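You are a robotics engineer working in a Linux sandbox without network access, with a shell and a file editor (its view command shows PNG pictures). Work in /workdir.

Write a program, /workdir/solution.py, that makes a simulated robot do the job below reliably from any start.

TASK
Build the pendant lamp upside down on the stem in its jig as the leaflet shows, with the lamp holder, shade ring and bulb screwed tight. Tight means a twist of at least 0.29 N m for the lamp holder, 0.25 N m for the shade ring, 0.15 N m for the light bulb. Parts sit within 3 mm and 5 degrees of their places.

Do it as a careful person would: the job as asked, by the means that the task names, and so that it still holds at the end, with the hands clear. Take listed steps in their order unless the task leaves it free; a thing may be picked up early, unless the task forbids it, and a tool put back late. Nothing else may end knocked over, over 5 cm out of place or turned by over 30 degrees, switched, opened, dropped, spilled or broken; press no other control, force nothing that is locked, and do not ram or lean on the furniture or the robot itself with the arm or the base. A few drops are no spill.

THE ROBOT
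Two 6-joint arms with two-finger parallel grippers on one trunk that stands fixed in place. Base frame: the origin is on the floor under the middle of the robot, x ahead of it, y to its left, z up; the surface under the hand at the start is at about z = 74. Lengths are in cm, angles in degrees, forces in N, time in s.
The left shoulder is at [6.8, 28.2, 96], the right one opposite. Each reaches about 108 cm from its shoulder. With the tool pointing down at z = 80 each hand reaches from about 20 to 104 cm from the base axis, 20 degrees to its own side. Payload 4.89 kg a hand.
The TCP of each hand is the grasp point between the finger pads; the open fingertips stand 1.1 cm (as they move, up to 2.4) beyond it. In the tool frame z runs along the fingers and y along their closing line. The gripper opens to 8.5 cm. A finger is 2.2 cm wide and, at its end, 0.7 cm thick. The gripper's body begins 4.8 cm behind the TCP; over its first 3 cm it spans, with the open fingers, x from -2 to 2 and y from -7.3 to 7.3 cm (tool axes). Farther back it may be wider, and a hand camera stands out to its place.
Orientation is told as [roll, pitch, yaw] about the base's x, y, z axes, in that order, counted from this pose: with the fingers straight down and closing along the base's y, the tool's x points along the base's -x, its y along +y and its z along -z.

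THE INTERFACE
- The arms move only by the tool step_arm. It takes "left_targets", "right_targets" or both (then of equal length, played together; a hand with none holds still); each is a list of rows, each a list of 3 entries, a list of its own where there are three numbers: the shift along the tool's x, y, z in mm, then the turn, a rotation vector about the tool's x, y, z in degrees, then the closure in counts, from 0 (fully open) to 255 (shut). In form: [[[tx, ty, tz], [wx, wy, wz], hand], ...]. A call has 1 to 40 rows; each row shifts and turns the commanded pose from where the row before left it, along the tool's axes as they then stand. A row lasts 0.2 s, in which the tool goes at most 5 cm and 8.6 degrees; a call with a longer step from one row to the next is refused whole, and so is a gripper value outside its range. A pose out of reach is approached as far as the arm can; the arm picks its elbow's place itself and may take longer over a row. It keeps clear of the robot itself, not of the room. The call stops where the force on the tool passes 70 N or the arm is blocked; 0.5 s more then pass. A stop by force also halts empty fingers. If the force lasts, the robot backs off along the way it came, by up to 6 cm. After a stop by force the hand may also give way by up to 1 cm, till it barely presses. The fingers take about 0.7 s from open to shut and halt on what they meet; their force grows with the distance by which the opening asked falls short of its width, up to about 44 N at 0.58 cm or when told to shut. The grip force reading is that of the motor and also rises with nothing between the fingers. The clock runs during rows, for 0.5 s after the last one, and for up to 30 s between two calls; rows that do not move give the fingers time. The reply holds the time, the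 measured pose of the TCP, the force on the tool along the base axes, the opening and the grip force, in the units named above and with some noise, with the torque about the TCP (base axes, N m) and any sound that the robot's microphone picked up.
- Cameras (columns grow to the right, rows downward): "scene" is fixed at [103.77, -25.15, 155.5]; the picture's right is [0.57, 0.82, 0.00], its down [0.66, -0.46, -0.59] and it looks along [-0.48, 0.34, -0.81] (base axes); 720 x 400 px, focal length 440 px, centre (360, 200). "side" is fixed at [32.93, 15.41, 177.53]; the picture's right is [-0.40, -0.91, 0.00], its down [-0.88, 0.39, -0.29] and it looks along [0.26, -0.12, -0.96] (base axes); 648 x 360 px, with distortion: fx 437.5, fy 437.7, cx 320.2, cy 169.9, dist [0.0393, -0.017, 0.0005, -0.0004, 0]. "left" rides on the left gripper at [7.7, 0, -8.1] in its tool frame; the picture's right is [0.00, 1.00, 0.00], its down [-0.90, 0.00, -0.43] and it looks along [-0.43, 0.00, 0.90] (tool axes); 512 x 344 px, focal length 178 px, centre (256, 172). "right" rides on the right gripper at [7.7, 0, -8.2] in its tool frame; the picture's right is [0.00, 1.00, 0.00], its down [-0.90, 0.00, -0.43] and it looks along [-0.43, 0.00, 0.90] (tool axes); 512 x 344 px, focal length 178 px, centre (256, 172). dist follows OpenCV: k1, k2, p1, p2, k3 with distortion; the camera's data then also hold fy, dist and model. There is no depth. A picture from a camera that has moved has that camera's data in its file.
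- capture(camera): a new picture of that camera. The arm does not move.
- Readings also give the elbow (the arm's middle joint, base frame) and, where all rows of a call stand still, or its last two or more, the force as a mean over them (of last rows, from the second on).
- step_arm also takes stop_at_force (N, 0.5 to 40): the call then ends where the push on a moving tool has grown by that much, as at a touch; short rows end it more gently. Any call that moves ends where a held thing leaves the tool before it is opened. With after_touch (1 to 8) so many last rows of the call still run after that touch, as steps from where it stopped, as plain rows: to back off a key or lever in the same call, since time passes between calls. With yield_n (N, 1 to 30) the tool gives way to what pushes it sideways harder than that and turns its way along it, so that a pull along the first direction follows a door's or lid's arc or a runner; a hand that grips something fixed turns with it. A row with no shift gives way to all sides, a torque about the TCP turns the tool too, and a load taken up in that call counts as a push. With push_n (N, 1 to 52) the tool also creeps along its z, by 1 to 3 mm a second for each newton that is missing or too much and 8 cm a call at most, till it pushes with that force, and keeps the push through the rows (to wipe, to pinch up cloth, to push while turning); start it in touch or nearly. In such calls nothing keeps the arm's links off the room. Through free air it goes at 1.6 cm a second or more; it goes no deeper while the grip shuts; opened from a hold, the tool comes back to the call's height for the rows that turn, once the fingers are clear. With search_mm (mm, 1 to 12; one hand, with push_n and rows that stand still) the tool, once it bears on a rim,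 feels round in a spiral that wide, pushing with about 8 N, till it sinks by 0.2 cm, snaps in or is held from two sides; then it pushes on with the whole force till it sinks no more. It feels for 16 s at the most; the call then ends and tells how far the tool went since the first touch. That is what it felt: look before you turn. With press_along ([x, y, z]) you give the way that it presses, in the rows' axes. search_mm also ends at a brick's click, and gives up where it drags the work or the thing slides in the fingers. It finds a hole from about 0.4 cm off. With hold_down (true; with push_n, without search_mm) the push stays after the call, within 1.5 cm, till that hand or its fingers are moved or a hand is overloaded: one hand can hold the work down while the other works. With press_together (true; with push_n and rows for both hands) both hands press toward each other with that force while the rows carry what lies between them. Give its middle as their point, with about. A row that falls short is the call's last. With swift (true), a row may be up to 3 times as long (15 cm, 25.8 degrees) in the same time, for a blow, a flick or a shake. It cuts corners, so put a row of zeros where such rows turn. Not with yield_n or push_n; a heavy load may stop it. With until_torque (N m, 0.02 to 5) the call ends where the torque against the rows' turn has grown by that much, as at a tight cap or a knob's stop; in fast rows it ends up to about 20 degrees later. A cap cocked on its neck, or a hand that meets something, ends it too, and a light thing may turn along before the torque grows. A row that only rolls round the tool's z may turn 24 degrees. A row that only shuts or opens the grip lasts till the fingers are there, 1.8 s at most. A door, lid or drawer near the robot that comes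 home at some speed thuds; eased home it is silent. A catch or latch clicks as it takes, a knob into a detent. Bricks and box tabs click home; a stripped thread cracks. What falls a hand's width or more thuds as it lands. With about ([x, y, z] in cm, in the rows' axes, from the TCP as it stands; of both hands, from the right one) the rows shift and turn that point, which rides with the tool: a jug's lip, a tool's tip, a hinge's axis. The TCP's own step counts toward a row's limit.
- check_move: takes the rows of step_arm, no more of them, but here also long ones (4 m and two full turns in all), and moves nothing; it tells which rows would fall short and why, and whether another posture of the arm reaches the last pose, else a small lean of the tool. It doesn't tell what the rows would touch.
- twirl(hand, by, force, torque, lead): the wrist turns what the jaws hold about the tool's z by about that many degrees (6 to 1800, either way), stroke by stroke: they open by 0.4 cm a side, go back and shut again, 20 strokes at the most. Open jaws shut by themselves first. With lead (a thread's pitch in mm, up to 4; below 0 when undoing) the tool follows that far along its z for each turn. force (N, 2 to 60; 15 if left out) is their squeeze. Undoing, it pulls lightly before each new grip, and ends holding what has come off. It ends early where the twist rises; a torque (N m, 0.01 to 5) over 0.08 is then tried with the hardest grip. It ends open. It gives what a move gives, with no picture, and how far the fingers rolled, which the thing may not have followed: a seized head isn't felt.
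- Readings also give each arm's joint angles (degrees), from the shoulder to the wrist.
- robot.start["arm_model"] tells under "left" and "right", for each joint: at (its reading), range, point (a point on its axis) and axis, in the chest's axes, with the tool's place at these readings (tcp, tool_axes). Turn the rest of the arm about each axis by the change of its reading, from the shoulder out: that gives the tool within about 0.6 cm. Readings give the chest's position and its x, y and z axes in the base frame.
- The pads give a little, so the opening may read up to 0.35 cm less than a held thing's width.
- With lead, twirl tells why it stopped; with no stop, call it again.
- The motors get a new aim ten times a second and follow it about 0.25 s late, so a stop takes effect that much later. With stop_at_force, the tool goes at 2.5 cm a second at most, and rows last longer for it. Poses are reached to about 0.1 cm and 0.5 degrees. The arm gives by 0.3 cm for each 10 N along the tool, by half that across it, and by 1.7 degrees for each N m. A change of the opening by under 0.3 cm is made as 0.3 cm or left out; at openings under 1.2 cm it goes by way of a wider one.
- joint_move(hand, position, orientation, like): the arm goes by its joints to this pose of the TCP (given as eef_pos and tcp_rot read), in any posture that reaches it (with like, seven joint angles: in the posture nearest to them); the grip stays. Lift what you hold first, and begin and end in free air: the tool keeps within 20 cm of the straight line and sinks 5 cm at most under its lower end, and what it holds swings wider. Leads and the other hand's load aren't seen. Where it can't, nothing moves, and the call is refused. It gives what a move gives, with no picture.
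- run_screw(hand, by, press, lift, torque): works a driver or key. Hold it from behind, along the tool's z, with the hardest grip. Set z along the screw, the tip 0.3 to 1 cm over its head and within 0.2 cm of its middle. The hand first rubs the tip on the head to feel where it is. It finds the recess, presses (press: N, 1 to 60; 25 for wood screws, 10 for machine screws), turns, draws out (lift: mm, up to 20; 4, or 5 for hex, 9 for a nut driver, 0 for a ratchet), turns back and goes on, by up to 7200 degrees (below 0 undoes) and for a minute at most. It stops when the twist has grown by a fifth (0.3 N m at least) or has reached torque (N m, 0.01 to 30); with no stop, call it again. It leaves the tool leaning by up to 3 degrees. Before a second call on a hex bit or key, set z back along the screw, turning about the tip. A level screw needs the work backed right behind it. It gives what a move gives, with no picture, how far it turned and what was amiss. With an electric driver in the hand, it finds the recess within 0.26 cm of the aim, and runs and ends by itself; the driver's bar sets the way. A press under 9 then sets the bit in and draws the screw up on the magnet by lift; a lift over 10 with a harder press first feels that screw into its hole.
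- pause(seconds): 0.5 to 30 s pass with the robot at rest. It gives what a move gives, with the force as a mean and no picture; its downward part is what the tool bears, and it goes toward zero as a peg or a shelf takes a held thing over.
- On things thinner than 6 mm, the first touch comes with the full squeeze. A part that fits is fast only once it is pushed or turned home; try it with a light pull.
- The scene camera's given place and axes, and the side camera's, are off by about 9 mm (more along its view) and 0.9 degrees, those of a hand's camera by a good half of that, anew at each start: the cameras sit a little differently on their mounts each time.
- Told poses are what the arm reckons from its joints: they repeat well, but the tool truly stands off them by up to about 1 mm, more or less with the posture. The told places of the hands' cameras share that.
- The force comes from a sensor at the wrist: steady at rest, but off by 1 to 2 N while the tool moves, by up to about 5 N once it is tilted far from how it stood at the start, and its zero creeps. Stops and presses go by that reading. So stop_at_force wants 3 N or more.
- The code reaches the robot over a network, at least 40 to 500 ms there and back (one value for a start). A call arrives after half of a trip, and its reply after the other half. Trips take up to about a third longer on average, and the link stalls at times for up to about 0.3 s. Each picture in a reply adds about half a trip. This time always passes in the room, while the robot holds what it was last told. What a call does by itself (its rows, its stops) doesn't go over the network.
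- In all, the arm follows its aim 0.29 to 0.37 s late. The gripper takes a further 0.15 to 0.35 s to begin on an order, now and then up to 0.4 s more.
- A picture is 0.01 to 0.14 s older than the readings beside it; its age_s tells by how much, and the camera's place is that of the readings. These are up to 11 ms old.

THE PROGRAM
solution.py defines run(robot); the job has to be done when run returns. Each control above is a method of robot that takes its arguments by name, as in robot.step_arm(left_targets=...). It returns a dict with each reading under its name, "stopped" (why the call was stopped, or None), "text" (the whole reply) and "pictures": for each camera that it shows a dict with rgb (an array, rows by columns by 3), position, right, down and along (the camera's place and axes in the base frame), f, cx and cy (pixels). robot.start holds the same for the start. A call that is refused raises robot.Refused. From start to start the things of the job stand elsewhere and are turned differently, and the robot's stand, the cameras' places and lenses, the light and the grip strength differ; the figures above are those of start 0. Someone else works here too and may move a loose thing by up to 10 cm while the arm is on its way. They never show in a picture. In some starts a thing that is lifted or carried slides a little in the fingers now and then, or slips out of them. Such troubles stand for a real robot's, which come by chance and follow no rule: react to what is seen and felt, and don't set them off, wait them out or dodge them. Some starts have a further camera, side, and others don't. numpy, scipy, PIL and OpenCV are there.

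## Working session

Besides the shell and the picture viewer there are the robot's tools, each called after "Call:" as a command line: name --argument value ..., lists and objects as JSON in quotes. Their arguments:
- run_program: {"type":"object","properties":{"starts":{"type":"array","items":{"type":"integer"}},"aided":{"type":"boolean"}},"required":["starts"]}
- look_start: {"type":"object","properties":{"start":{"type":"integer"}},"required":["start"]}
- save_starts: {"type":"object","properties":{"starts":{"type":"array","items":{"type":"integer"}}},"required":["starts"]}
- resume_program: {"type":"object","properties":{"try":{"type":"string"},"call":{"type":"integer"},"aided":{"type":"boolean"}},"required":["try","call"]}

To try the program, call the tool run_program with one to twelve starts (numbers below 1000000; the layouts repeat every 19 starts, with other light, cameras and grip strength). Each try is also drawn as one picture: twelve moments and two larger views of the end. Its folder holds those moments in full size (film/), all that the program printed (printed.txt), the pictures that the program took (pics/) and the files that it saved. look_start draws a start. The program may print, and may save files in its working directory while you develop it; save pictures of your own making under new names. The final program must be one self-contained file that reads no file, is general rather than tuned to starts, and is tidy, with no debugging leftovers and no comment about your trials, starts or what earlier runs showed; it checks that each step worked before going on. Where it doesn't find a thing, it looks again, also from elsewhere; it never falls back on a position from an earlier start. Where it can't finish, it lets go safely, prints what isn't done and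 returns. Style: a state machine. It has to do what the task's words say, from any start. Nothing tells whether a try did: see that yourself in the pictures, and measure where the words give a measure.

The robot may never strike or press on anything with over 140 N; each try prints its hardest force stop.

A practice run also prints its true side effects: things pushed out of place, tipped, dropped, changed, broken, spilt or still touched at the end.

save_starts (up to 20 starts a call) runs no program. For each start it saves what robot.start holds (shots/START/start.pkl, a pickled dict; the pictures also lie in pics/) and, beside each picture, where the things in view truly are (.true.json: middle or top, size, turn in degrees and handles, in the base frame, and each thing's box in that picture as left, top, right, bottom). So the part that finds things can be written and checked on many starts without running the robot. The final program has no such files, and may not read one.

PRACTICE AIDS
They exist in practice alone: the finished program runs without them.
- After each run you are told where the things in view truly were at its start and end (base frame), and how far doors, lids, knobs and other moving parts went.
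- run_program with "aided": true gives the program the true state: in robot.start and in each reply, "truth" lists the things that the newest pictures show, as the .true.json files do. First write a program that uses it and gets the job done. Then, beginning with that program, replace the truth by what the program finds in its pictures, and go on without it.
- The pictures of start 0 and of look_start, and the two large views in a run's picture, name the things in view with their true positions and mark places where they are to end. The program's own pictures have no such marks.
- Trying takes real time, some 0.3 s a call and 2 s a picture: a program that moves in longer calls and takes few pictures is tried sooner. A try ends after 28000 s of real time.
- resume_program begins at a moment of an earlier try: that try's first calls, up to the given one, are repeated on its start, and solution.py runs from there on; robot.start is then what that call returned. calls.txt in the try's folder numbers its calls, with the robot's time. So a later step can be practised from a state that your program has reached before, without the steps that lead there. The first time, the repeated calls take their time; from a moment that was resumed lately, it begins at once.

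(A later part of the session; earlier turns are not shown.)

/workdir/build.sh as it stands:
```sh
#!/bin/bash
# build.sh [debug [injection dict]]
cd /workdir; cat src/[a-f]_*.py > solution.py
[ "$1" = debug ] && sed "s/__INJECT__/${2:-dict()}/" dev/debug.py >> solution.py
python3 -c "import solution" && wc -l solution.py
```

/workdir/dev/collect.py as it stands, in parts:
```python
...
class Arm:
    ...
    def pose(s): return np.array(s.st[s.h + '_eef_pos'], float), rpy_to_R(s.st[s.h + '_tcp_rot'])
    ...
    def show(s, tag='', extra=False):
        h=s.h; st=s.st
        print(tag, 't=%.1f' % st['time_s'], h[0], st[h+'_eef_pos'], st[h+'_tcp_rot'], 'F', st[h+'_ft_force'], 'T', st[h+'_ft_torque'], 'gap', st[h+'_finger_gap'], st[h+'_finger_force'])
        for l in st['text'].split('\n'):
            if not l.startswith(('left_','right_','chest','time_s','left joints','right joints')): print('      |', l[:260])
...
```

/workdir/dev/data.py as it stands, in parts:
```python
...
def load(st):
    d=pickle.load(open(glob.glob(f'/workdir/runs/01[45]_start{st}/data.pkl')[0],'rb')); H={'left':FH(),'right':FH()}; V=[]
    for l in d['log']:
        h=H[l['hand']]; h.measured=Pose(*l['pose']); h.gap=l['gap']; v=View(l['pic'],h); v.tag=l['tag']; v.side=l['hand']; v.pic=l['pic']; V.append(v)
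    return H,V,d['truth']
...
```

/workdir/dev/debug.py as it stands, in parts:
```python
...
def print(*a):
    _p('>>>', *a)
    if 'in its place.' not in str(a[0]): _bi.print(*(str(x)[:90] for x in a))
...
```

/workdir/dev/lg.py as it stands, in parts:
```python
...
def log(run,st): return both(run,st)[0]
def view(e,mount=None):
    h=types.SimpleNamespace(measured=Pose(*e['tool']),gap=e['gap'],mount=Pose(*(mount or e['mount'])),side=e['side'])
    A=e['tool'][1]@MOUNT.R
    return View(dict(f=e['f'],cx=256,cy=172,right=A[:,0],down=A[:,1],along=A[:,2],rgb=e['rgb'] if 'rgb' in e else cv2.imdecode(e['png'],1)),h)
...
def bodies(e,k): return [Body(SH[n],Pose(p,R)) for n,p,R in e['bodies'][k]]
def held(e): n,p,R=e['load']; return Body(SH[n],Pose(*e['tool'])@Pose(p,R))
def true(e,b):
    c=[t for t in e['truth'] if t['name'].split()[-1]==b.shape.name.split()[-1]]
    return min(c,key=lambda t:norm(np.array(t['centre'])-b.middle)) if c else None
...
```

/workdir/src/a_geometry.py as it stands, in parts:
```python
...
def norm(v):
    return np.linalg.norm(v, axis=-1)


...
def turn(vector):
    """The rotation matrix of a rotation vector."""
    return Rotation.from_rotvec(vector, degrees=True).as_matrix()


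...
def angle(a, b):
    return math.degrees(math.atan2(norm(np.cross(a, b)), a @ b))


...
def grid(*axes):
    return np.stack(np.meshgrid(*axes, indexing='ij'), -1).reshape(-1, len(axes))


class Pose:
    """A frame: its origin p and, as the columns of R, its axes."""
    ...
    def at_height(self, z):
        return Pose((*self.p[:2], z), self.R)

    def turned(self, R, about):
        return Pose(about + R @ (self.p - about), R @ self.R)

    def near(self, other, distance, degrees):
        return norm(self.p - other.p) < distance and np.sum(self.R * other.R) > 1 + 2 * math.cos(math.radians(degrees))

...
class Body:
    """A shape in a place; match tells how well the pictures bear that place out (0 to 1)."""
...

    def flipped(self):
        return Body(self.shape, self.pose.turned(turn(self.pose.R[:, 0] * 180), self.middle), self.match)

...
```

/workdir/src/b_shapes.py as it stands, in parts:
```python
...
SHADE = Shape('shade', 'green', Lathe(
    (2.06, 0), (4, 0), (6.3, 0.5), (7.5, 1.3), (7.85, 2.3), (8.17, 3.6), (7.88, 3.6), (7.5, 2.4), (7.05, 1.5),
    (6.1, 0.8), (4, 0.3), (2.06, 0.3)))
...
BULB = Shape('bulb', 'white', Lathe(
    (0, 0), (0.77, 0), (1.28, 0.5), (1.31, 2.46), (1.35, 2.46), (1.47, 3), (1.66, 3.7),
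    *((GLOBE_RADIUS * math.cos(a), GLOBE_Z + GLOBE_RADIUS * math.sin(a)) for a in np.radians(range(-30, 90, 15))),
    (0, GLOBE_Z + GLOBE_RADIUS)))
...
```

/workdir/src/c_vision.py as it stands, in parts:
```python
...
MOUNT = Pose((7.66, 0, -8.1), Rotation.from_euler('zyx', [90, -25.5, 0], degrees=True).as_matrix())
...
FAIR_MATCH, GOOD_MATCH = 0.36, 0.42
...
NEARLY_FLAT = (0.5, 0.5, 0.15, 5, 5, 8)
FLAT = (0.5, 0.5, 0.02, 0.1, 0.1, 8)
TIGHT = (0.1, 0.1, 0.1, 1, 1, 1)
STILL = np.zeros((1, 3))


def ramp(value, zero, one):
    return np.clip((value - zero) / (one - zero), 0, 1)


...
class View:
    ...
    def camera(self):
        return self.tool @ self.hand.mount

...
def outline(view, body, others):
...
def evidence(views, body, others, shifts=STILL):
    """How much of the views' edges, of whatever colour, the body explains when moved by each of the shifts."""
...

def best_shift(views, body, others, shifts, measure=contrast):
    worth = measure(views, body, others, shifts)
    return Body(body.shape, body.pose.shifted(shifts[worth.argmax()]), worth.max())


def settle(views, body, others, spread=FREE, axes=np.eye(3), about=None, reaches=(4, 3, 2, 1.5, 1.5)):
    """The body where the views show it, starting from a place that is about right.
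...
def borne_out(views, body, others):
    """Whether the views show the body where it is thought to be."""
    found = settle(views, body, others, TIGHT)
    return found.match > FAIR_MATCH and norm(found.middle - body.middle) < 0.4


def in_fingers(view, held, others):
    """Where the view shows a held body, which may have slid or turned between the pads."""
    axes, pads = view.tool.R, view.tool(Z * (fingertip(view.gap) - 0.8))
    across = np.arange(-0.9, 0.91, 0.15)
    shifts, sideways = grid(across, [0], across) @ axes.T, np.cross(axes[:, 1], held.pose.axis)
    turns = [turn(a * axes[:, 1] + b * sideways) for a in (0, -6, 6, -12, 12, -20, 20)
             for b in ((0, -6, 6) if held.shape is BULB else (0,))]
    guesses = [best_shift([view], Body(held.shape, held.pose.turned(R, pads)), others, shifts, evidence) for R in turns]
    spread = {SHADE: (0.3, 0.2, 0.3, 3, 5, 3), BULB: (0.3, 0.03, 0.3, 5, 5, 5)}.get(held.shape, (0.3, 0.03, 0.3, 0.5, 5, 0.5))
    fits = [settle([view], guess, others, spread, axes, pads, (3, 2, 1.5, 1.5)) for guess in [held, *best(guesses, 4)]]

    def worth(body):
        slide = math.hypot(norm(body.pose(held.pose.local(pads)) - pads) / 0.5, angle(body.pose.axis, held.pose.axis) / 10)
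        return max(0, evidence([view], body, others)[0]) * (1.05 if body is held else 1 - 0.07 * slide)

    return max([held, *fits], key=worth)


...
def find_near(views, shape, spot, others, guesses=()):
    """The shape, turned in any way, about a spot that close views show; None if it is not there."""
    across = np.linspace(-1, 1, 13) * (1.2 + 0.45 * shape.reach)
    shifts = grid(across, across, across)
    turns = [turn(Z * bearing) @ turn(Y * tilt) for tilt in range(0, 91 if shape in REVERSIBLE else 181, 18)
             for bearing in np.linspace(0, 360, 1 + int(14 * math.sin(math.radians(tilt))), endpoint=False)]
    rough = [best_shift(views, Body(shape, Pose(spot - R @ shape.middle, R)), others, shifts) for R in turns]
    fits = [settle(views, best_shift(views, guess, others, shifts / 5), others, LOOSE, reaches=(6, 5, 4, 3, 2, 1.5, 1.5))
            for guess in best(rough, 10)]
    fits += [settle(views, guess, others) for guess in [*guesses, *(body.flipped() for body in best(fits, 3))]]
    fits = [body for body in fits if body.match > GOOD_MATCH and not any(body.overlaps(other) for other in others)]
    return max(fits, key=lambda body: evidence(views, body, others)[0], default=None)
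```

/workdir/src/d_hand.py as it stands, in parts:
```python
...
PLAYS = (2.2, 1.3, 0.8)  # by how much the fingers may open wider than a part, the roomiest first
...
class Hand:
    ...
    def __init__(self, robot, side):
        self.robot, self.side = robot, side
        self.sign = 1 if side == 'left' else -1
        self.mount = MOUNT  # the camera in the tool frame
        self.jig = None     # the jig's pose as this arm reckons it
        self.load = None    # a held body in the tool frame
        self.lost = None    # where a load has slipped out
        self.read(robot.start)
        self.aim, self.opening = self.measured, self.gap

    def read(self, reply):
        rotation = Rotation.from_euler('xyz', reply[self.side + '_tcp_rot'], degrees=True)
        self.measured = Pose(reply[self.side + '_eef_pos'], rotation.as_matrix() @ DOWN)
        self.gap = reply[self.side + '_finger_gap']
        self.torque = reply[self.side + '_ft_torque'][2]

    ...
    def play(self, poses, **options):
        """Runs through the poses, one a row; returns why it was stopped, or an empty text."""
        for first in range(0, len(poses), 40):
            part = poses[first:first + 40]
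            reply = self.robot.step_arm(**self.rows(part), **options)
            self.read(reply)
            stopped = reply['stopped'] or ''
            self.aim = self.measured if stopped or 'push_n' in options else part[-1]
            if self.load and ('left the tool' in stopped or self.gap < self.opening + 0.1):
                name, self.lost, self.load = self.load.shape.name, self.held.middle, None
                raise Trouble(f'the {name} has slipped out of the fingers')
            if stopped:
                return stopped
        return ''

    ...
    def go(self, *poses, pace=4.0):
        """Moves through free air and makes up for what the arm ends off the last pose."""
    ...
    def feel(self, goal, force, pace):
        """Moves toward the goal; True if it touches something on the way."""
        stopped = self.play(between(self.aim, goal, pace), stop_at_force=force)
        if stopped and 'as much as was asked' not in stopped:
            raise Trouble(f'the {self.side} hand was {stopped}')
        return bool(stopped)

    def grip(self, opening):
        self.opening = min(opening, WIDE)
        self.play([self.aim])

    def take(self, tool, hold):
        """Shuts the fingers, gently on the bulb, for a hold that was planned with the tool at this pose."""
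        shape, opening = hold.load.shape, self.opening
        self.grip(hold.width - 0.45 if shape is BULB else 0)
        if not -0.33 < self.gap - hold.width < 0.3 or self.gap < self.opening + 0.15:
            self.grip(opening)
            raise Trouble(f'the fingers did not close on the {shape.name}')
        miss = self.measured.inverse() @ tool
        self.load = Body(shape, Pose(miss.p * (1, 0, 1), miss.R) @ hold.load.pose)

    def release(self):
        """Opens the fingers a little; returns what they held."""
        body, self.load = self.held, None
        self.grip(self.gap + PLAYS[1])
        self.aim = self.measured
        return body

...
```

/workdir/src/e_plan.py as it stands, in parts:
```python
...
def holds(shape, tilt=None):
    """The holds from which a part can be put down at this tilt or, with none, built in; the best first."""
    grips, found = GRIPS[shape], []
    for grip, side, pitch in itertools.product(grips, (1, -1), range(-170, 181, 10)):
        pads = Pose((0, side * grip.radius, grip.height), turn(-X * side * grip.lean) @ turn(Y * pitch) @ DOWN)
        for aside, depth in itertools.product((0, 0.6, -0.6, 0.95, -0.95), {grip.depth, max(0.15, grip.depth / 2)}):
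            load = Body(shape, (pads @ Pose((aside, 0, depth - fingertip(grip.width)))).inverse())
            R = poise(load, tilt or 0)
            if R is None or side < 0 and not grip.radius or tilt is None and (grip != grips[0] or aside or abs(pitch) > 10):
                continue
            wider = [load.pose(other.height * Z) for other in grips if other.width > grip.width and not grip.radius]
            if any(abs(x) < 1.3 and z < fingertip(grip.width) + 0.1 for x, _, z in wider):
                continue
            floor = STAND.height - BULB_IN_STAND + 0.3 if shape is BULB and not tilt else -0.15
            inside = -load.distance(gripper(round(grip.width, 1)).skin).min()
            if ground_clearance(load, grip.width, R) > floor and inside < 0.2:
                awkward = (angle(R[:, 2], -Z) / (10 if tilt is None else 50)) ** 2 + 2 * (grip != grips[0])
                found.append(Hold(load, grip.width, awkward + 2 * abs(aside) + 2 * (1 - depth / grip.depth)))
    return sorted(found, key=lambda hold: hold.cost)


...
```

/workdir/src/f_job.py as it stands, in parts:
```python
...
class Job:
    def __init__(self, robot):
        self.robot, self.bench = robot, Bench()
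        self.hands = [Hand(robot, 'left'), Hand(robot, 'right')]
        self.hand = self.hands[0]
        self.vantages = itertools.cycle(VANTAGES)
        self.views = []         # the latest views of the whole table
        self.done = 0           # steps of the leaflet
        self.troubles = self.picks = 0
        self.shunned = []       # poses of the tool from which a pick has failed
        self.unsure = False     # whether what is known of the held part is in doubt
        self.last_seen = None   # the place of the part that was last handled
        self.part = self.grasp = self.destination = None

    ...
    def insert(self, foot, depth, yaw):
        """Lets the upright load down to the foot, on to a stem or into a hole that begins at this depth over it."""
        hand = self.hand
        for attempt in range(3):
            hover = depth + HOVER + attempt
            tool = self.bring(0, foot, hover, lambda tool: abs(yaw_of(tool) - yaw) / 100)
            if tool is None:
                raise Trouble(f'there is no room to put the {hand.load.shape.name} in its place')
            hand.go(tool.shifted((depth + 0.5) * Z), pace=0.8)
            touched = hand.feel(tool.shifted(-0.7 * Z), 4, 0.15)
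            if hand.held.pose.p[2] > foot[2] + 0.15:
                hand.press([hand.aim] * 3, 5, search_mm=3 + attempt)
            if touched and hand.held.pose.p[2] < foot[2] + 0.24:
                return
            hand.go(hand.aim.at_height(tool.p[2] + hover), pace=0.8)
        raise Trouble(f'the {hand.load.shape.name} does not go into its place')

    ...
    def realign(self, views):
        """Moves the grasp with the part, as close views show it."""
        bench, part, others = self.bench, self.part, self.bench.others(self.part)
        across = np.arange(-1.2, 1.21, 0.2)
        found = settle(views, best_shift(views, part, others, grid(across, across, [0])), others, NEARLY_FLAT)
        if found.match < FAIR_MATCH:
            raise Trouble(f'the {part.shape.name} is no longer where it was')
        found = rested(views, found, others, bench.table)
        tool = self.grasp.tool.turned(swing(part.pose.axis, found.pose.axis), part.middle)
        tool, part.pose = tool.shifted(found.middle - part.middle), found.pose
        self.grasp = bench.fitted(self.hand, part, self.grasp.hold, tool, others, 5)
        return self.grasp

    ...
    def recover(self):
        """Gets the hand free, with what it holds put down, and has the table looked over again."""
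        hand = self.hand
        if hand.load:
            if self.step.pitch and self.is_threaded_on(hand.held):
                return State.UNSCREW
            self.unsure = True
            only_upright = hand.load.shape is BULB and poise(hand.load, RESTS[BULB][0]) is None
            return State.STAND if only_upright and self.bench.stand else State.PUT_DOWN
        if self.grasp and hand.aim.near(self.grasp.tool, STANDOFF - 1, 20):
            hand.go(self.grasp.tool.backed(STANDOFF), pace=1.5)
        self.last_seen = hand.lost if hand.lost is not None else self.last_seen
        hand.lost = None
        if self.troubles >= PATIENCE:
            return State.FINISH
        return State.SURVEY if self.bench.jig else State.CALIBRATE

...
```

View /workdir/runs/019_start42/film.png

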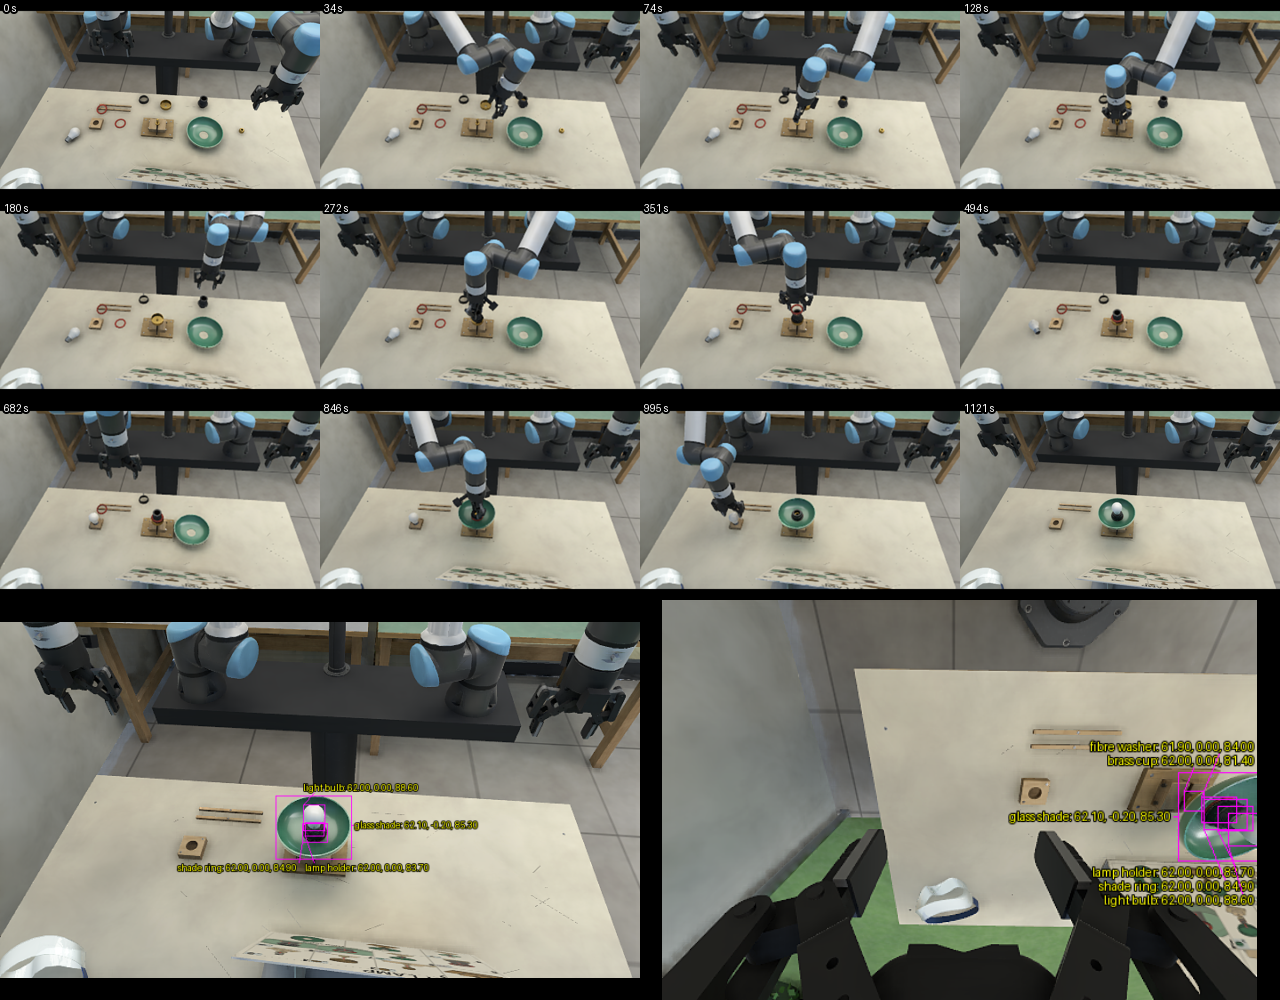

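```bash
cd /workdir && python3 - <<'E'
import re
def sub(f,a,b,n=1):
    s=open(f).read(); assert s.count(a)>=1,(f,a); open(f,'w').write(s.replace(a,b,n))
A,C,D,E_,F='src/a_geometry.py','src/c_vision.py','src/d_hand.py','src/e_plan.py','src/f_job.py'
sub(A,'''    def flipped(self):''','''    def end_on(self, eye):
        """Whether it is seen so nearly along its axis that its tilt does not show."""
        return abs(angle(self.pose.axis, eye - self.middle) - 90) > 65

    def flipped(self):''')
sub(C,'''    """Whether the views show the body where it is thought to be."""
    found = settle(views, body, others, TIGHT)
    return found.match > FAIR_MATCH and norm(found.middle - body.middle) < 0.4
''','''    """Whether the views show the body where it is thought to be. In a shadow the bulb has edges but no colour."""
    found = settle(views, body, others, TIGHT)
    seen = found.match > FAIR_MATCH or body.shape is BULB and evidence(views, found, others)[0] > 0
    return seen and norm(found.middle - body.middle) < 0.4
''')
sub(C,'''    turns = [turn(a * axes[:, 1] + b * sideways) for a in (0, -6, 6, -12, 12, -20, 20)
             for b in ((0, -6, 6) if held.shape is BULB else (0,))]
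    guesses = [best_shift([view], Body(held.shape, held.pose.turned(R, pads)), others, shifts, evidence) for R in turns]
    spread = {SHADE: (0.3, 0.2, 0.3, 3, 5, 3), BULB: (0.3, 0.03, 0.3, 5, 5, 5)}.get(held.shape, (0.3, 0.03, 0.3, 0.5, 5, 0.5))
''','''    turns = [turn(a * axes[:, 1] + b * sideways) for a in (0, -6, 6, -12, 12, -20, 20)
             for b in ((0, -6, 6) if held.shape is BULB else (0,))]
    spread = {SHADE: BY_A_WALL, BULB: BY_A_BALL}.get(held.shape, BY_THE_SIDES)
    if held.shape is BULB and held.end_on(view.camera.p):
        turns, spread = turns[:1], UNTURNED
    guesses = [best_shift([view], Body(held.shape, held.pose.turned(R, pads)), others, shifts, evidence) for R in turns]
''')
sub(C,'''TIGHT = (0.1, 0.1, 0.1, 1, 1, 1)
''','''TIGHT = (0.1, 0.1, 0.1, 1, 1, 1)
# The same for a held body, in the tool's axes.
BY_THE_SIDES = (0.3, 0.03, 0.3, 0.5, 5, 0.5)
BY_A_WALL = (0.3, 0.2, 0.3, 3, 5, 3)
BY_A_BALL = (0.3, 0.03, 0.3, 5, 5, 5)
UNTURNED = (0.3, 0.03, 0.3, 0.1, 0.1, 0.1)
''')
sub(D,'''        self.lost = None    # where a load has slipped out
''','''        self.width = 0      # the opening at which it was taken
        self.lost = None    # where a load has slipped out
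''')
sub(D,"self.gap < self.opening + 0.1):","self.gap < max(self.opening + 0.1, self.width - 0.4)):")
sub(D,"        self.load = Body(shape, Pose(miss.p * (1, 0, 1), miss.R) @ hold.load.pose)","        self.load, self.width = Body(shape, Pose(miss.p * (1, 0, 1), miss.R) @ hold.load.pose), self.gap")
sub(E_,"+ 2 * (grip != grips[0])\n","+ 2 * (grip != grips[0])\n                awkward += shape is BULB and load.end_on(MOUNT.p)\n")
sub(F,'''        across = np.arange(-1.2, 1.21, 0.2)
        found = settle(views, best_shift(views, part, others, grid(across, across, [0])), others, NEARLY_FLAT)
        if found.match < FAIR_MATCH:
''','''        across = np.arange(-1.2, 1.21, 0.15)
        guesses = (best_shift(views, part, others, grid(across, across, [0]), cue) for cue in (contrast, evidence))
        found = plainest(views, [settle(views, guess, others, NEARLY_FLAT) for guess in guesses], others)
        if not borne_out(views[-1:], found, others):
''')
sub(C,'''def best_shift(''','''def plainest(views, bodies, others):
    return max(bodies, key=lambda body: evidence(views, body, others)[0], default=None)


def best_shift(''')
sub(C,"    return max(fits, key=lambda body: evidence(views, body, others)[0], default=None)","    return plainest(views, fits, others)")
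sub(F,'''            hand.go(hand.aim.at_height(tool.p[2] + hover), pace=0.8)
''','''            if hand.feel(hand.aim.at_height(tool.p[2] + hover), 15, 0.4):
                hand.release()
                break
''')
sub(F,'''        hand = self.hand
        for attempt in range(3):''','''        hand, name = self.hand, self.hand.load.shape.name
        for attempt in range(3):''')
sub(F,"f'there is no room to put the {hand.load.shape.name} in its place'","f'there is no room to put the {name} in its place'")
sub(F,"f'the {hand.load.shape.name} does not go into its place'","f'the {name} does not go into its place'")
sub(F,'''        if self.grasp and hand.aim.near(''','''        if hand.gap > hand.opening + 0.1:
            hand.grip(hand.gap + PLAYS[1])
        if self.grasp and hand.aim.near(''')
E
./build.sh debug && cat > dev/t10.py <<'E'
from lg import *
import time
for st in (39,42):
  L=log(19,st)
  for i,e in enumerate(L):
    if e['state'] not in('pick','inspect') or e['load']: continue
    loose=bodies(e,'loose'); v=view(e)
    b=min(loose,key=lambda b:norm(b.middle-v.tool(4*Z)))
    if i>150 and st==39: break
    oth=[o for o in loose+bodies(e,'built')+bodies(e,'fixtures') if o is not b]
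    f=settle([v],b,oth,TIGHT); t=true(e,b)
    print(st,i,e['state'],b.shape.name,'m%.2f ev %.0f n %d'%(f.match,evidence([v],f,oth)[0],len(outline(v,f,oth).uv)),'moved %.2f'%norm(f.middle-b.middle),'trueoff',t and '%.2f'%norm(b.middle-t['centre']),borne_out([v],b,oth))
E
cd dev && OMP_NUM_THREADS=1 timeout 500 python3 t10.py
```

```text
1584 solution.py
39 16 pick spacer m0.75 ev 32 n 57 moved 0.13 trueoff 0.10 True
39 17 pick spacer m0.88 ev 41 n 66 moved 0.04 trueoff 0.06 True
39 20 inspect spacer m0.79 ev 18 n 33 moved 0.05 trueoff 0.10 True
39 21 pick cup m0.79 ev 128 n 203 moved 0.15 trueoff 0.15 True
39 22 pick cup m0.00 ev -70 n 269 moved 0.01 trueoff 6.62 False
39 30 pick cup m0.82 ev 127 n 203 moved 0.04 trueoff 0.04 True
39 31 pick cup m0.87 ev 161 n 270 moved 0.05 trueoff 0.02 True
39 34 inspect cup m0.78 ev 108 n 186 moved 0.03 trueoff 0.03 True
39 35 pick lamp holder m0.86 ev 75 n 144 moved 0.02 trueoff 0.02 True
39 36 pick lamp holder m0.83 ev 97 n 191 moved 0.04 trueoff 0.04 True
39 39 inspect lamp holder m0.81 ev 82 n 147 moved 0.07 trueoff 0.03 True
39 40 pick washer m0.96 ev 87 n 128 moved 0.03 trueoff 0.04 True
39 41 pick washer m0.94 ev 117 n 174 moved 0.05 trueoff 0.06 True
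39 44 inspect washer m0.74 ev 41 n 67 moved 0.32 trueoff 0.10 True
39 45 pick bulb m0.53 ev 17 n 44 moved 0.03 trueoff 0.09 True
39 46 pick bulb m0.36 ev 25 n 57 moved 0.06 trueoff 0.16 True
39 52 inspect bulb m0.12 ev -13 n 58 moved 0.02 trueoff 1.63 False
39 53 inspect bulb m0.02 ev -19 n 63 moved 0.02 trueoff 1.63 False
39 54 inspect bulb m0.14 ev -12 n 61 moved 0.05 trueoff 1.63 False
39 55 inspect bulb m0.07 ev -18 n 61 moved 0.01 trueoff 1.63 False
39 63 pick bulb m0.52 ev 10 n 36 moved 0.01 trueoff 0.09 True
39 64 pick bulb m0.21 ev 20 n 47 moved 0.12 trueoff 0.42 True
39 75 pick bulb m0.50 ev 10 n 44 moved 0.04 trueoff 0.05 True
39 76 pick bulb m0.23 ev 20 n 57 moved 0.04 trueoff 0.15 True
39 87 pick bulb m0.52 ev 12 n 42 moved 0.03 trueoff 0.07 True
39 88 pick bulb m0.21 ev 22 n 55 moved 0.03 trueoff 0.12 True
39 99 pick bulb m0.49 ev 11 n 44 moved 0.04 trueoff 0.07 True
39 100 pick bulb m0.00 ev 20 n 57 moved 0.04 trueoff 0.12 True
39 108 pick bulb m0.52 ev 10 n 42 moved 0.02 trueoff 0.06 True
39 109 pick bulb m0.13 ev 21 n 56 moved 0.04 trueoff 0.10 True
39 117 pick shade m0.82 ev 189 n 292 moved 0.06 trueoff 0.08 True
39 118 pick shade m0.83 ev 161 n 260 moved 0.04 trueoff 0.05 True
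39 122 inspect shade m0.93 ev 165 n 252 moved 0.13 trueoff 0.10 True
39 123 pick washer m0.96 ev 87 n 128 moved 0.07 trueoff 0.07 True
39 124 pick washer m0.94 ev 116 n 174 moved 0.05 trueoff 0.06 True
39 127 inspect washer m0.92 ev 35 n 53 moved 0.09 trueoff 0.05 True
39 128 pick shade ring m0.81 ev 109 n 172 moved 0.15 trueoff 0.17 True
39 129 pick shade ring m0.78 ev 136 n 236 moved 0.05 trueoff 0.06 True
39 133 inspect shade ring m0.57 ev 64 n 111 moved 0.05 trueoff 0.06 True
39 134 pick bulb m0.48 ev 12 n 46 moved 0.03 trueoff 0.06 True
39 135 pick bulb m0.00 ev 21 n 57 moved 0.03 trueoff 0.08 True
39 143 pick bulb m0.49 ev 11 n 46 moved 0.04 trueoff 0.08 True
39 144 pick bulb m0.00 ev 22 n 57 moved 0.05 trueoff 0.09 True
42 16 pick spacer m0.74 ev 31 n 56 moved 0.04 trueoff 0.04 True
42 17 pick spacer m0.87 ev 41 n 66 moved 0.02 trueoff 0.05 True
42 20 inspect spacer m0.79 ev 18 n 32 moved 0.06 trueoff 0.12 True
42 21 pick cup m0.74 ev 125 n 205 moved 0.08 trueoff 0.08 True
42 22 pick cup m0.84 ev 163 n 276 moved 0.04 trueoff 0.02 True
42 25 inspect cup m0.72 ev 117 n 191 moved 0.03 trueoff 0.02 True
42 26 pick lamp holder m0.87 ev 76 n 144 moved 0.05 trueoff 0.06 True
42 27 pick lamp holder m0.84 ev 96 n 193 moved 0.04 trueoff 0.03 True
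42 30 inspect lamp holder m0.76 ev 69 n 147 moved 0.06 trueoff 0.02 True
42 31 pick washer m0.96 ev 86 n 127 moved 0.05 trueoff 0.12 True
42 32 pick washer m0.94 ev 116 n 172 moved 0.03 trueoff 0.12 True
42 42 pick bulb m0.55 ev 15 n 47 moved 0.07 trueoff 0.14 True
42 43 pick bulb m0.28 ev 21 n 54 moved 0.07 trueoff 0.27 True
42 61 pick bulb m0.61 ev 17 n 47 moved 0.01 trueoff 0.14 True
42 62 pick bulb m0.41 ev 23 n 54 moved 0.02 trueoff 0.11 True
42 65 inspect bulb m0.91 ev 26 n 44 moved 0.13 trueoff 0.25 True
42 66 pick shade m0.88 ev 194 n 292 moved 0.04 trueoff 0.02 True
42 67 pick shade m0.93 ev 168 n 256 moved 0.04 trueoff 0.03 True
42 76 pick shade m0.89 ev 190 n 290 moved 0.05 trueoff 0.03 True
42 77 pick shade m0.93 ev 165 n 256 moved 0.04 trueoff 0.02 True
42 80 inspect shade m0.92 ev 160 n 240 moved 0.18 trueoff 0.24 True
42 81 pick washer m0.91 ev 81 n 127 moved 0.14 trueoff 0.21 True
42 82 pick washer m0.95 ev 108 n 171 moved 0.01 trueoff 0.12 True
42 85 inspect washer m0.91 ev 41 n 62 moved 0.11 trueoff 0.11 True
42 86 pick shade ring m0.79 ev 97 n 171 moved 0.05 trueoff 0.11 True
42 87 pick shade ring m0.79 ev 133 n 229 moved 0.09 trueoff 0.11 True
42 90 inspect shade ring m0.56 ev 53 n 100 moved 0.03 trueoff 0.09 True
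42 91 pick bulb m0.79 ev 27 n 44 moved 0.15 trueoff 0.25 True
42 92 pick bulb m0.65 ev 34 n 70 moved 0.04 trueoff 0.12 True
42 96 inspect bulb m0.70 ev 30 n 44 moved 0.03 trueoff 0.09 True
```

Call:
run_program --starts '[39,42,1,3,6,8,11,14]' --aided true

```text
start 39: the program ran to its end; ended at 989 s after 499 calls; force stops 0; side effects: none; picture: runs/020_start39/film.png
truly, at the start (base frame, cm): brass spacer middle [71.9, -10.5, 74.9], turned 73.0 degrees; brass cup middle [74.8, 3.3, 75.0], turned -166.0 degrees; fibre washer middle [47.4, -16.8, 74.2], turned -80.0 degrees; fibre washer middle [45.0, -32.2, 74.2], turned -90.0 degrees; glass shade middle [66.3, 29.8, 75.8], turned -8.0 degrees; lamp holder middle [49.7, 5.1, 77.0], turned -96.0 degrees; shade ring middle [70.1, -25.3, 74.7], turned 131.0 degrees; light bulb middle [60.8, -39.8, 75.9], turned 54.0 degrees; safety goggles middle [97.1, -53.9, 77.7], turned -65.0 degrees; pendant leaflet middle [90.9, 3.6, 87.3], turned -93.0 degrees
truly, at the end (base frame, cm): brass spacer middle [62.0, -5.0, 79.5], turned 66.0 degrees; brass cup middle [62.0, -4.9, 81.4], turned -166.0 degrees; fibre washer middle [62.0, -5.0, 83.3], turned -89.0 degrees; fibre washer middle [62.1, -5.0, 84.0], turned -102.0 degrees; glass shade middle [61.9, -5.1, 85.3], turned -11.0 degrees; lamp holder middle [62.0, -5.0, 83.7], turned 26.0 degrees; shade ring middle [62.0, -5.0, 84.9], turned -120.0 degrees; light bulb middle [62.0, -5.0, 88.6], turned 139.0 degrees
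PICK: the spacer is no longer where it was
PICK: the shade has slipped out of the fingers
MOUNT: the shade has slipped out of the fingers
The lamp is built.

start 42: the program ran to its end; ended at 1105 s after 503 calls; force stops 0; side effects: none; picture: runs/020_start42/film.png
truly, at the start (base frame, cm): brass spacer middle [60.5, 39.5, 74.9], turned 101.0 degrees; brass cup middle [48.2, 2.8, 75.0], turned -19.0 degrees; fibre washer middle [60.8, -18.6, 74.2], turned -102.0 degrees; fibre washer middle [53.5, -29.7, 74.9], turned -94.0 degrees; glass shade middle [63.9, 21.8, 75.8], turned 59.0 degrees; lamp holder middle [46.3, 21.7, 77.0], turned 22.0 degrees; shade ring middle [45.0, -9.2, 74.7], turned 44.0 degrees; light bulb middle [70.2, -38.9, 75.9], turned 29.0 degrees; pendant leaflet middle [91.9, 13.2, 87.3], turned -92.0 degrees
truly, at the end (base frame, cm): brass spacer middle [62.0, 0.0, 79.5], turned 102.0 degrees; brass cup middle [62.0, 0.0, 81.4], turned -15.0 degrees; fibre washer middle [62.0, 0.0, 83.3], turned -111.0 degrees; fibre washer middle [62.0, 0.1, 84.0], turned 79.0 degrees; glass shade middle [62.1, 0.2, 85.3], turned 46.0 degrees; lamp holder middle [62.0, 0.0, 83.7], turned 128.0 degrees; shade ring middle [62.0, 0.0, 84.9], turned 152.0 degrees; light bulb middle [62.0, 0.0, 88.6], turned 136.0 degrees
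MOUNT: the washer has slipped out of the fingers
MOUNT: the washer has slipped out of the fingers
The lamp is built.

start 1: the program ran to its end; ended at 983 s after 460 calls; force stops 0; side effects: none; picture: runs/020_start1/film.png
truly, at the start (base frame, cm): brass spacer middle [71.9, -10.5, 74.9], turned 73.0 degrees; brass cup middle [74.8, 3.3, 75.0], turned -166.0 degrees; fibre washer middle [47.4, -16.8, 74.2], turned -80.0 degrees; fibre washer middle [45.0, -32.2, 74.2], turned -90.0 degrees; glass shade middle [66.3, 29.8, 75.8], turned -8.0 degrees; lamp holder middle [49.7, 5.1, 77.0], turned -96.0 degrees; shade ring middle [70.1, -25.3, 74.7], turned 131.0 degrees; light bulb middle [60.8, -39.8, 75.9], turned 54.0 degrees; pendant leaflet middle [90.9, 3.6, 87.3], turned -93.0 degrees
truly, at the end (base frame, cm): brass spacer middle [62.1, -5.0, 79.5], turned 66.0 degrees; brass cup middle [62.0, -5.0, 81.4], turned -166.0 degrees; fibre washer middle [61.9, -4.9, 83.3], turned -83.0 degrees; fibre washer middle [62.0, -5.0, 84.0], turned -96.0 degrees; glass shade middle [61.9, -5.0, 85.3], turned -12.0 degrees; lamp holder middle [62.0, -5.0, 83.7], turned 26.0 degrees; shade ring middle [62.0, -5.0, 84.9], turned -116.0 degrees; light bulb middle [62.0, -5.0, 88.6], turned 149.0 degrees
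PICK: the washer is no longer where it was
The lamp is built.

start 3: the program ran to its end; ended at 838 s after 426 calls; force stops 0; side effects: none; picture: runs/020_start3/film.png
truly, at the start (base frame, cm): brass spacer middle [73.6, -14.0, 74.9], turned -161.0 degrees; brass cup middle [65.3, 18.2, 75.0], turned -28.0 degrees; fibre washer middle [53.2, -16.8, 74.2], turned -109.0 degrees; fibre washer middle [61.3, -26.8, 74.2], turned -85.0 degrees; glass shade middle [64.1, 42.6, 75.8], turned -163.0 degrees; lamp holder middle [57.0, 7.9, 77.0], turned 73.0 degrees; shade ring middle [49.6, -45.9, 74.7], turned -1.0 degrees; light bulb middle [48.1, -6.7, 75.9], turned 165.0 degrees; pendant leaflet middle [92.9, 5.7, 87.3], turned -77.0 degrees
truly, at the end (base frame, cm): brass spacer middle [62.0, -5.0, 79.5], turned -157.0 degrees; brass cup middle [62.0, -5.0, 81.4], turned -25.0 degrees; fibre washer middle [62.0, -5.0, 83.3], turned -116.0 degrees; fibre washer middle [61.9, -5.0, 84.0], turned -95.0 degrees; glass shade middle [62.0, -5.1, 85.3], turned -165.0 degrees; lamp holder middle [62.0, -5.0, 83.7], turned -166.0 degrees; shade ring middle [62.0, -5.0, 84.9], turned 106.0 degrees; light bulb middle [62.0, -5.0, 88.6], turned -55.0 degrees
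PICK: the cup is no longer where it was
The lamp is built.

start 6: the program ran to its end; ended at 989 s after 481 calls; force stops 0; side effects: none; picture: runs/020_start6/film.png
truly, at the start (base frame, cm): brass spacer middle [51.1, -4.9, 74.9], turned -65.0 degrees; brass cup middle [43.7, 27.3, 75.0], turned 66.0 degrees; fibre washer middle [56.4, -20.3, 74.2], turned -87.0 degrees; fibre washer middle [51.8, -27.7, 75.0], turned -88.0 degrees; glass shade middle [66.8, 33.5, 75.8], turned -70.0 degrees; lamp holder middle [47.1, 38.1, 77.0], turned 157.0 degrees; shade ring middle [73.5, 5.5, 74.7], turned -113.0 degrees; light bulb middle [58.7, 14.4, 75.9], turned -164.0 degrees; pendant leaflet middle [91.4, 9.4, 87.3], turned -96.0 degrees
truly, at the end (base frame, cm): brass spacer middle [62.0, 0.1, 79.5], turned -68.0 degrees; brass cup middle [62.0, 0.0, 81.4], turned 70.0 degrees; fibre washer middle [61.9, -0.1, 83.3], turned -94.0 degrees; fibre washer middle [62.0, 0.0, 84.0], turned -96.0 degrees; glass shade middle [61.9, 0.0, 85.3], turned -81.0 degrees; lamp holder middle [62.0, 0.0, 83.7], turned -78.0 degrees; shade ring middle [62.0, 0.0, 84.9], turned -55.0 degrees; light bulb middle [62.0, 0.0, 88.6], turned -40.0 degrees
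PICK: the spacer is no longer where it was
The lamp is built.

start 8: the program ran to its end; ended at 833 s after 435 calls; force stops 0; side effects: none; picture: runs/020_start8/film.png
truly, at the start (base frame, cm): brass spacer middle [50.5, -22.3, 74.9], turned 126.0 degrees; brass cup middle [46.4, 0.9, 75.0], turned -135.0 degrees; fibre washer middle [60.3, -37.7, 74.2], turned -72.0 degrees; fibre washer middle [51.5, -40.2, 75.0], turned -86.0 degrees; glass shade middle [64.7, 23.4, 75.8], turned 152.0 degrees; lamp holder middle [48.4, 23.6, 77.0], turned -5.0 degrees; shade ring middle [47.6, -10.1, 74.7], turned 105.0 degrees; light bulb middle [74.1, -25.9, 75.9], turned 21.0 degrees
truly, at the end (base frame, cm): brass spacer middle [62.0, -14.9, 79.5], turned 126.0 degrees; brass cup middle [62.0, -14.9, 81.4], turned -139.0 degrees; fibre washer middle [62.1, -14.9, 83.3], turned -79.0 degrees; fibre washer middle [62.1, -15.0, 84.0], turned -94.0 degrees; glass shade middle [62.0, -14.8, 85.3], turned 146.0 degrees; lamp holder middle [62.0, -15.0, 83.7], turned 118.0 degrees; shade ring middle [62.0, -15.0, 84.9], turned -147.0 degrees; light bulb middle [62.0, -15.0, 88.6], turned 127.0 degrees
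PICK: the cup is no longer where it was
MOUNT: the left hand does not get where it should
The lamp is built.

start 11: the program ran to its end; ended at 826 s after 431 calls; force stops 1, the hardest at 70 N; side effects: none; picture: runs/020_start11/film.png
truly, at the start (base frame, cm): brass spacer middle [68.9, 8.5, 74.9], turned -116.0 degrees; brass cup middle [47.0, 5.7, 75.0], turned 159.0 degrees; fibre washer middle [63.6, -24.9, 74.2], turned -114.0 degrees; fibre washer middle [49.5, -34.2, 75.0], turned -92.0 degrees; glass shade middle [70.3, 22.2, 75.8], turned -112.0 degrees; lamp holder middle [48.7, 25.3, 77.0], turned 48.0 degrees; shade ring middle [73.8, -9.9, 74.7], turned -149.0 degrees; light bulb middle [42.1, -20.6, 75.9], turned 179.0 degrees
truly, at the end (base frame, cm): brass spacer middle [62.0, -5.0, 79.5], turned -116.0 degrees; brass cup middle [62.0, -5.0, 81.4], turned 159.0 degrees; fibre washer middle [62.0, -5.0, 83.3], turned -116.0 degrees; fibre washer middle [61.9, -4.9, 84.0], turned -101.0 degrees; glass shade middle [62.0, -4.8, 85.3], turned -112.0 degrees; lamp holder middle [62.0, -5.0, 83.7], turned 170.0 degrees; shade ring middle [62.0, -5.0, 84.9], turned -39.0 degrees; light bulb middle [62.0, -5.0, 88.6], turned -90.0 degrees
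PICK: the shade ring has slipped out of the fingers
The lamp is built.

start 14: the program ran to its end; ended at 1069 s after 509 calls; force stops 0; side effects: none; picture: runs/020_start14/film.png
truly, at the start (base frame, cm): brass spacer middle [71.1, -13.4, 74.9], turned 108.0 degrees; brass cup middle [45.4, 8.9, 75.0], turned 124.0 degrees; fibre washer middle [44.8, -20.3, 74.2], turned -90.0 degrees; fibre washer middle [46.6, -31.8, 74.2], turned -87.0 degrees; glass shade middle [57.5, 27.0, 75.8], turned -44.0 degrees; lamp holder middle [60.1, 7.3, 77.0], turned -81.0 degrees; shade ring middle [46.0, -6.8, 74.7], turned 9.0 degrees; light bulb middle [62.6, -15.1, 75.9], turned -19.0 degrees; pendant leaflet middle [90.5, -17.8, 87.3], turned -84.0 degrees
truly, at the end (base frame, cm): brass spacer middle [62.0, -5.0, 79.5], turned 113.0 degrees; brass cup middle [62.0, -5.0, 81.4], turned 124.0 degrees; fibre washer middle [62.0, -5.0, 83.3], turned -60.0 degrees; fibre washer middle [62.0, -5.0, 84.0], turned -96.0 degrees; glass shade middle [62.2, -4.9, 85.3], turned -60.0 degrees; lamp holder middle [62.0, -5.0, 83.7], turned 47.0 degrees; shade ring middle [62.0, -5.0, 84.9], turned 120.0 degrees; light bulb middle [62.0, -5.0, 88.6], turned 142.0 degrees
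MOUNT: the washer does not go into its place
PICK: the shade has slipped out of the fingers
The lamp is built.
```

```bash
cd /workdir && grep -n -B16 -A6 ">>> PICK: the shade ring" runs/020_start11/log.txt | cut -c1-360; echo ------; grep -n -m1 -B8 -A3 "stops so far" runs/020_start11/log.txt | cut -c1-360; echo ------; grep -n -B12 -A14 ">>> MOUNT" runs/020_start8/log.txt | cut -c1-300
```

```text
225-== choose (call 171, 328s, step 4)
226-   ERRAND right shade ring mid [73.73 -9.96 74.76] axis [ 0. -0.  1.] tilt 0.0 m0.78 PUT_DOWN yaw 0 lean 10 slant 10 width 4.8 open 7.0 cost 0.04/0.08
227-== pick (call 172, 328s, step 4)
228-   #173 333s r n10  [75.52, -10.0, 85.42] [0.2, 10.2, -0.1] F[0.2, 0.2, -0.5] T[-0.03, 0.05, 0.0] g8.53/0  
229-   #174 334s r n1  [75.52, -10.0, 85.43] [0.2, 10.1, -0.1] F[0.3, 0.3, -0.2] T[-0.04, 0.07, 0.0] g8.53/0  
230-   LOOK 36
231-   REALIGN shade ring mid [73.83 -9.9  74.75] axis [-0. -0.  1.] tilt 0.0 m0.78  ERR [0.03 0.   0.05] truetilt 0 grasp 0.1
232-   #176 335s r n1  [75.52, -10.0, 85.43] [0.2, 10.1, -0.1] F[0.1, 0.6, -0.2] T[-0.08, 0.03, 0.01] g6.91/0  
233-   #177 337s r n4  [74.56, -9.92, 79.45] [0.2, 10.2, -0.1] F[0.1, 0.4, 0.1] T[-0.04, 0.01, 0.01] g6.91/0  
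234-   LOOK 37
235-   REALIGN shade ring mid [73.83 -9.92 74.75] axis [-0. -0.  1.] tilt 0.0 m0.78  ERR [ 0.03 -0.02  0.05] truetilt 0 grasp 0.1
236-   #179 338s r n1  [74.58, -9.92, 79.47] [0.2, 10.1, -0.1] F[0.1, 0.3, 0.2] T[-0.04, 0.01, -0.01] g6.91/0  
237-   #180 339s r n3  [74.39, -9.94, 78.5] [0.2, 10.1, -0.1] F[0.1, 0.7, -0.5] T[-0.08, 0.03, 0.01] g6.91/0  
238-   #181 342s r n7 {'stop_at_force': 6} [74.08, -9.94, 76.48] [0.2, 10.2, -0.1] F[-0.3, 0.4, 0.1] T[-0.06, -0.02, 0.02] g6.91/0  
239-   #182 343s r n1  [74.06, -9.9, 76.59] [0.1, 10.2, -0.1] F[-0.5, 0.8, 1.1] T[-0.09, -0.01, -0.02] g4.79/38 STOP stops so far: 1, the hardest at 70 N | stopped in row 1 (right hand): the force on the tool passed its limit at 70 N (the readings are from after the stop); the commanded pose is now the measured one
240-   #183 345s r n5 {'stop_at_force': 12} [74.1, -9.94, 79.07] [0.1, 10.2, -0.1] F[0.3, 0.6, -0.4] T[-0.09, 0.05, -0.01] g0.00/27  stops so far: 1, the hardest at 70 N
241:>>> PICK: the shade ring has slipped out of the fingers
242-== recover (call 183, 345s, step 4)
243-   #184 347s r n6  [75.66, -9.99, 85.4] [0.1, 10.2, -0.1] F[-0.3, 0.2, -1.1] T[-0.03, -0.02, -0.02] g0.00/27  stops so far: 1, the hardest at 70 N
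244-== survey (call 184, 347s, step 4)
245-   #185 351s r n14  [53.95, -12.01, 108.02] [0.2, -0.1, 24.8] F[-0.7, 0.3, -0.9] T[-0.05, -0.08, -0.01] g0.00/27  stops so far: 1, the hardest at 70 N
246-   #186 352s r n1  [53.95, -12.01, 108.02] [0.2, -0.1, 24.8] F[-0.6, 0.4, -0.7] T[-0.05, -0.07, -0.01] g8.53/0  stops so far: 1, the hardest at 70 N
247-   LOOK 38
------
231-   REALIGN shade ring mid [73.83 -9.9  74.75] axis [-0. -0.  1.] tilt 0.0 m0.78  ERR [0.03 0.   0.05] truetilt 0 grasp 0.1
232-   #176 335s r n1  [75.52, -10.0, 85.43] [0.2, 10.1, -0.1] F[0.1, 0.6, -0.2] T[-0.08, 0.03, 0.01] g6.91/0  
233-   #177 337s r n4  [74.56, -9.92, 79.45] [0.2, 10.2, -0.1] F[0.1, 0.4, 0.1] T[-0.04, 0.01, 0.01] g6.91/0  
234-   LOOK 37
235-   REALIGN shade ring mid [73.83 -9.92 74.75] axis [-0. -0.  1.] tilt 0.0 m0.78  ERR [ 0.03 -0.02  0.05] truetilt 0 grasp 0.1
236-   #179 338s r n1  [74.58, -9.92, 79.47] [0.2, 10.1, -0.1] F[0.1, 0.3, 0.2] T[-0.04, 0.01, -0.01] g6.91/0  
237-   #180 339s r n3  [74.39, -9.94, 78.5] [0.2, 10.1, -0.1] F[0.1, 0.7, -0.5] T[-0.08, 0.03, 0.01] g6.91/0  
238-   #181 342s r n7 {'stop_at_force': 6} [74.08, -9.94, 76.48] [0.2, 10.2, -0.1] F[-0.3, 0.4, 0.1] T[-0.06, -0.02, 0.02] g6.91/0  
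239:   #182 343s r n1  [74.06, -9.9, 76.59] [0.1, 10.2, -0.1] F[-0.5, 0.8, 1.1] T[-0.09, -0.01, -0.02] g4.79/38 STOP stops so far: 1, the hardest at 70 N | stopped in row 1 (right hand): the force on the tool passed its limit at 70 N (the readings are from after the stop); the commanded pose is now the measured one
240-   #183 345s r n5 {'stop_at_force': 12} [74.1, -9.94, 79.07] [0.1, 10.2, -0.1] F[0.3, 0.6, -0.4] T[-0.09, 0.05, -0.01] g0.00/27  stops so far: 1, the hardest at 70 N
241->>> PICK: the shade ring has slipped out of the fingers
242-== recover (call 183, 345s, step 4)
------
329-   #254 466s l n37  [62.29, -23.14, 93.16] [9.1, 0.5, 0.2] F[-0.2, -0.3, -2.1] T[-0.11, -0.06, -0.02] g0.29/23  
330-   #255 467s l n2  [62.24, -22.97, 93.32] [8.8, 0.5, 0.2] F[-0.4, -0.1, -2.3] T[-0.17, -0.09, -0.01] g0.29/23  
331-   LOOK 53
332-   LOAD [0.19 7.51 4.  ] moved [ 0. -0.  0.] 0.1  ERR [0.   0.06 0.01] truetilt 0
333-   #258 469s l n2  [62.23, -22.97, 93.32] [8.8, 0.5, 0.2] F[-0.2, -0.2, -2.2] T[-0.14, -0.06, 0.0] g0.29/23  
334-   #259 470s l n3  [62.2, -22.99, 91.91] [8.8, 0.5, 0.2] F[-0.4, -0.4, -2.4] T[-0.11, -0.05, 0.0] g0.29/24  
335-   #260 476s l n30 {'stop_at_force': 4} [62.17, -22.89, 88.06] [8.9, 0.5, 0.2] F[0.2, -0.1, -1.7] T[-0.11, 0.01, 0.01] g0.29/23 STOP 
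336-   LETGO height 9.43 seat 9.45
337-   #261 478s l n1  [62.17, -22.89, 88.07] [8.9, 0.5, 0.2] F[-0.1, 0.0, 0.0] T[0.0, -0.03, 0.0] g1.58/0  
338-   #262 480s l n7  [62.06, -23.67, 94.62] [8.5, 0.2, 0.2] F[-0.1, -0.1, -0.4] T[0.0, -0.04, -0.03] g1.58/0  left hand out of reach, approached as far as the arm can: row 5 (row 5: joint 3 at its end (1 is at the shoulder); short by 0.9 cm and 0.0 degrees)
339-   #263 480s l n3  [62.06, -23.69, 94.94] [8.4, 0.1, 0.1] F[0.1, -0.5, -0.6] T[0.06, -0.01, -0.03] g1.58/0  left hand out of reach, approached as far as the arm can: row 1 (row 1: joint 3 at its end (1 is at the shoulder); short by 1.0 cm and 0.0 degrees)
340-   #264 481s l n3  [61.98, -23.74, 95.11] [8.3, 0.0, 0.1] F[0.2, -0.3, -0.4] T[0.02, 0.02, 0.0] g1.58/0  left hand out of reach, approached as far as the arm can: row 1 (row 1: joint 3 at its end (1 is at the shoulder); short by 0.9 cm and 0.0 degrees)
341:>>> MOUNT: the left hand does not get where it should
342-== recover (call 264, 481s, step 4)
343-== survey (call 264, 481s, step 4)
344-   #265 482s l n16  [61.85, -23.54, 96.15] [8.2, -0.1, 0.1] F[-0.2, -0.4, -0.5] T[0.06, -0.07, 0.01] g1.58/0  left hand out of reach, approached as far as the arm can: row 1 (row 1: joint 3 at its end (1 is at the shoulder); short by 1.1 cm and 0.0 degrees)
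345-   #266 485s l n11  [70.13, 12.05, 107.94] [-0.3, 0.1, 24.8] F[-0.5, -0.2, -0.5] T[0.0, -0.09, -0.01] g1.58/0  
346-   #267 487s l n1  [70.12, 12.02, 107.93] [-0.2, 0.1, 24.8] F[-0.7, -0.5, -0.5] T[0.04, -0.12, -0.01] g8.53/0  
347-   LOOK 54
348-   #269 490s l n10  [70.18, 36.0, 107.8] [-0.2, 0.1, 24.8] F[-0.8, -0.7, -0.2] T[0.09, -0.14, -0.01] g8.53/0  
349-   #270 491s l n2  [70.06, 36.0, 108.06] [-0.2, 0.1, 24.8] F[-0.2, -0.7, -0.9] T[0.09, -0.08, -0.01] g8.53/0  
350-   #271 492s l n1  [70.07, 36.01, 108.05] [-0.2, 0.1, 24.8] F[-0.2, -0.9, -1.2] T[0.11, -0.07, -0.01] g8.53/0  
351-   LOOK 55
352-   #273 494s l n9  [51.98, 45.97, 108.08] [0.0, -0.1, 0.0] F[-0.5, -0.5, -0.2] T[0.06, -0.11, -0.02] g8.53/0  
353-   #274 497s r n9  [69.9, -35.84, 107.93] [-0.2, 0.1, -24.9] F[-1.1, 0.5, -1.0] T[-0.07, -0.16, 0.0] g8.50/0  
354-   #275 498s r n2  [69.98, -36.04, 108.02] [-0.2, 0.1, -24.9] F[-0.6, 0.9, -0.8] T[-0.11, -0.06, 0.0] g8.50/0  
355-   #276 499s r n1  [69.98, -36.03, 108.03] [-0.2, 0.1, -24.9] F[-0.5, 1.0, -1.0] T[-0.12, -0.04, 0.0] g8.50/0  
```

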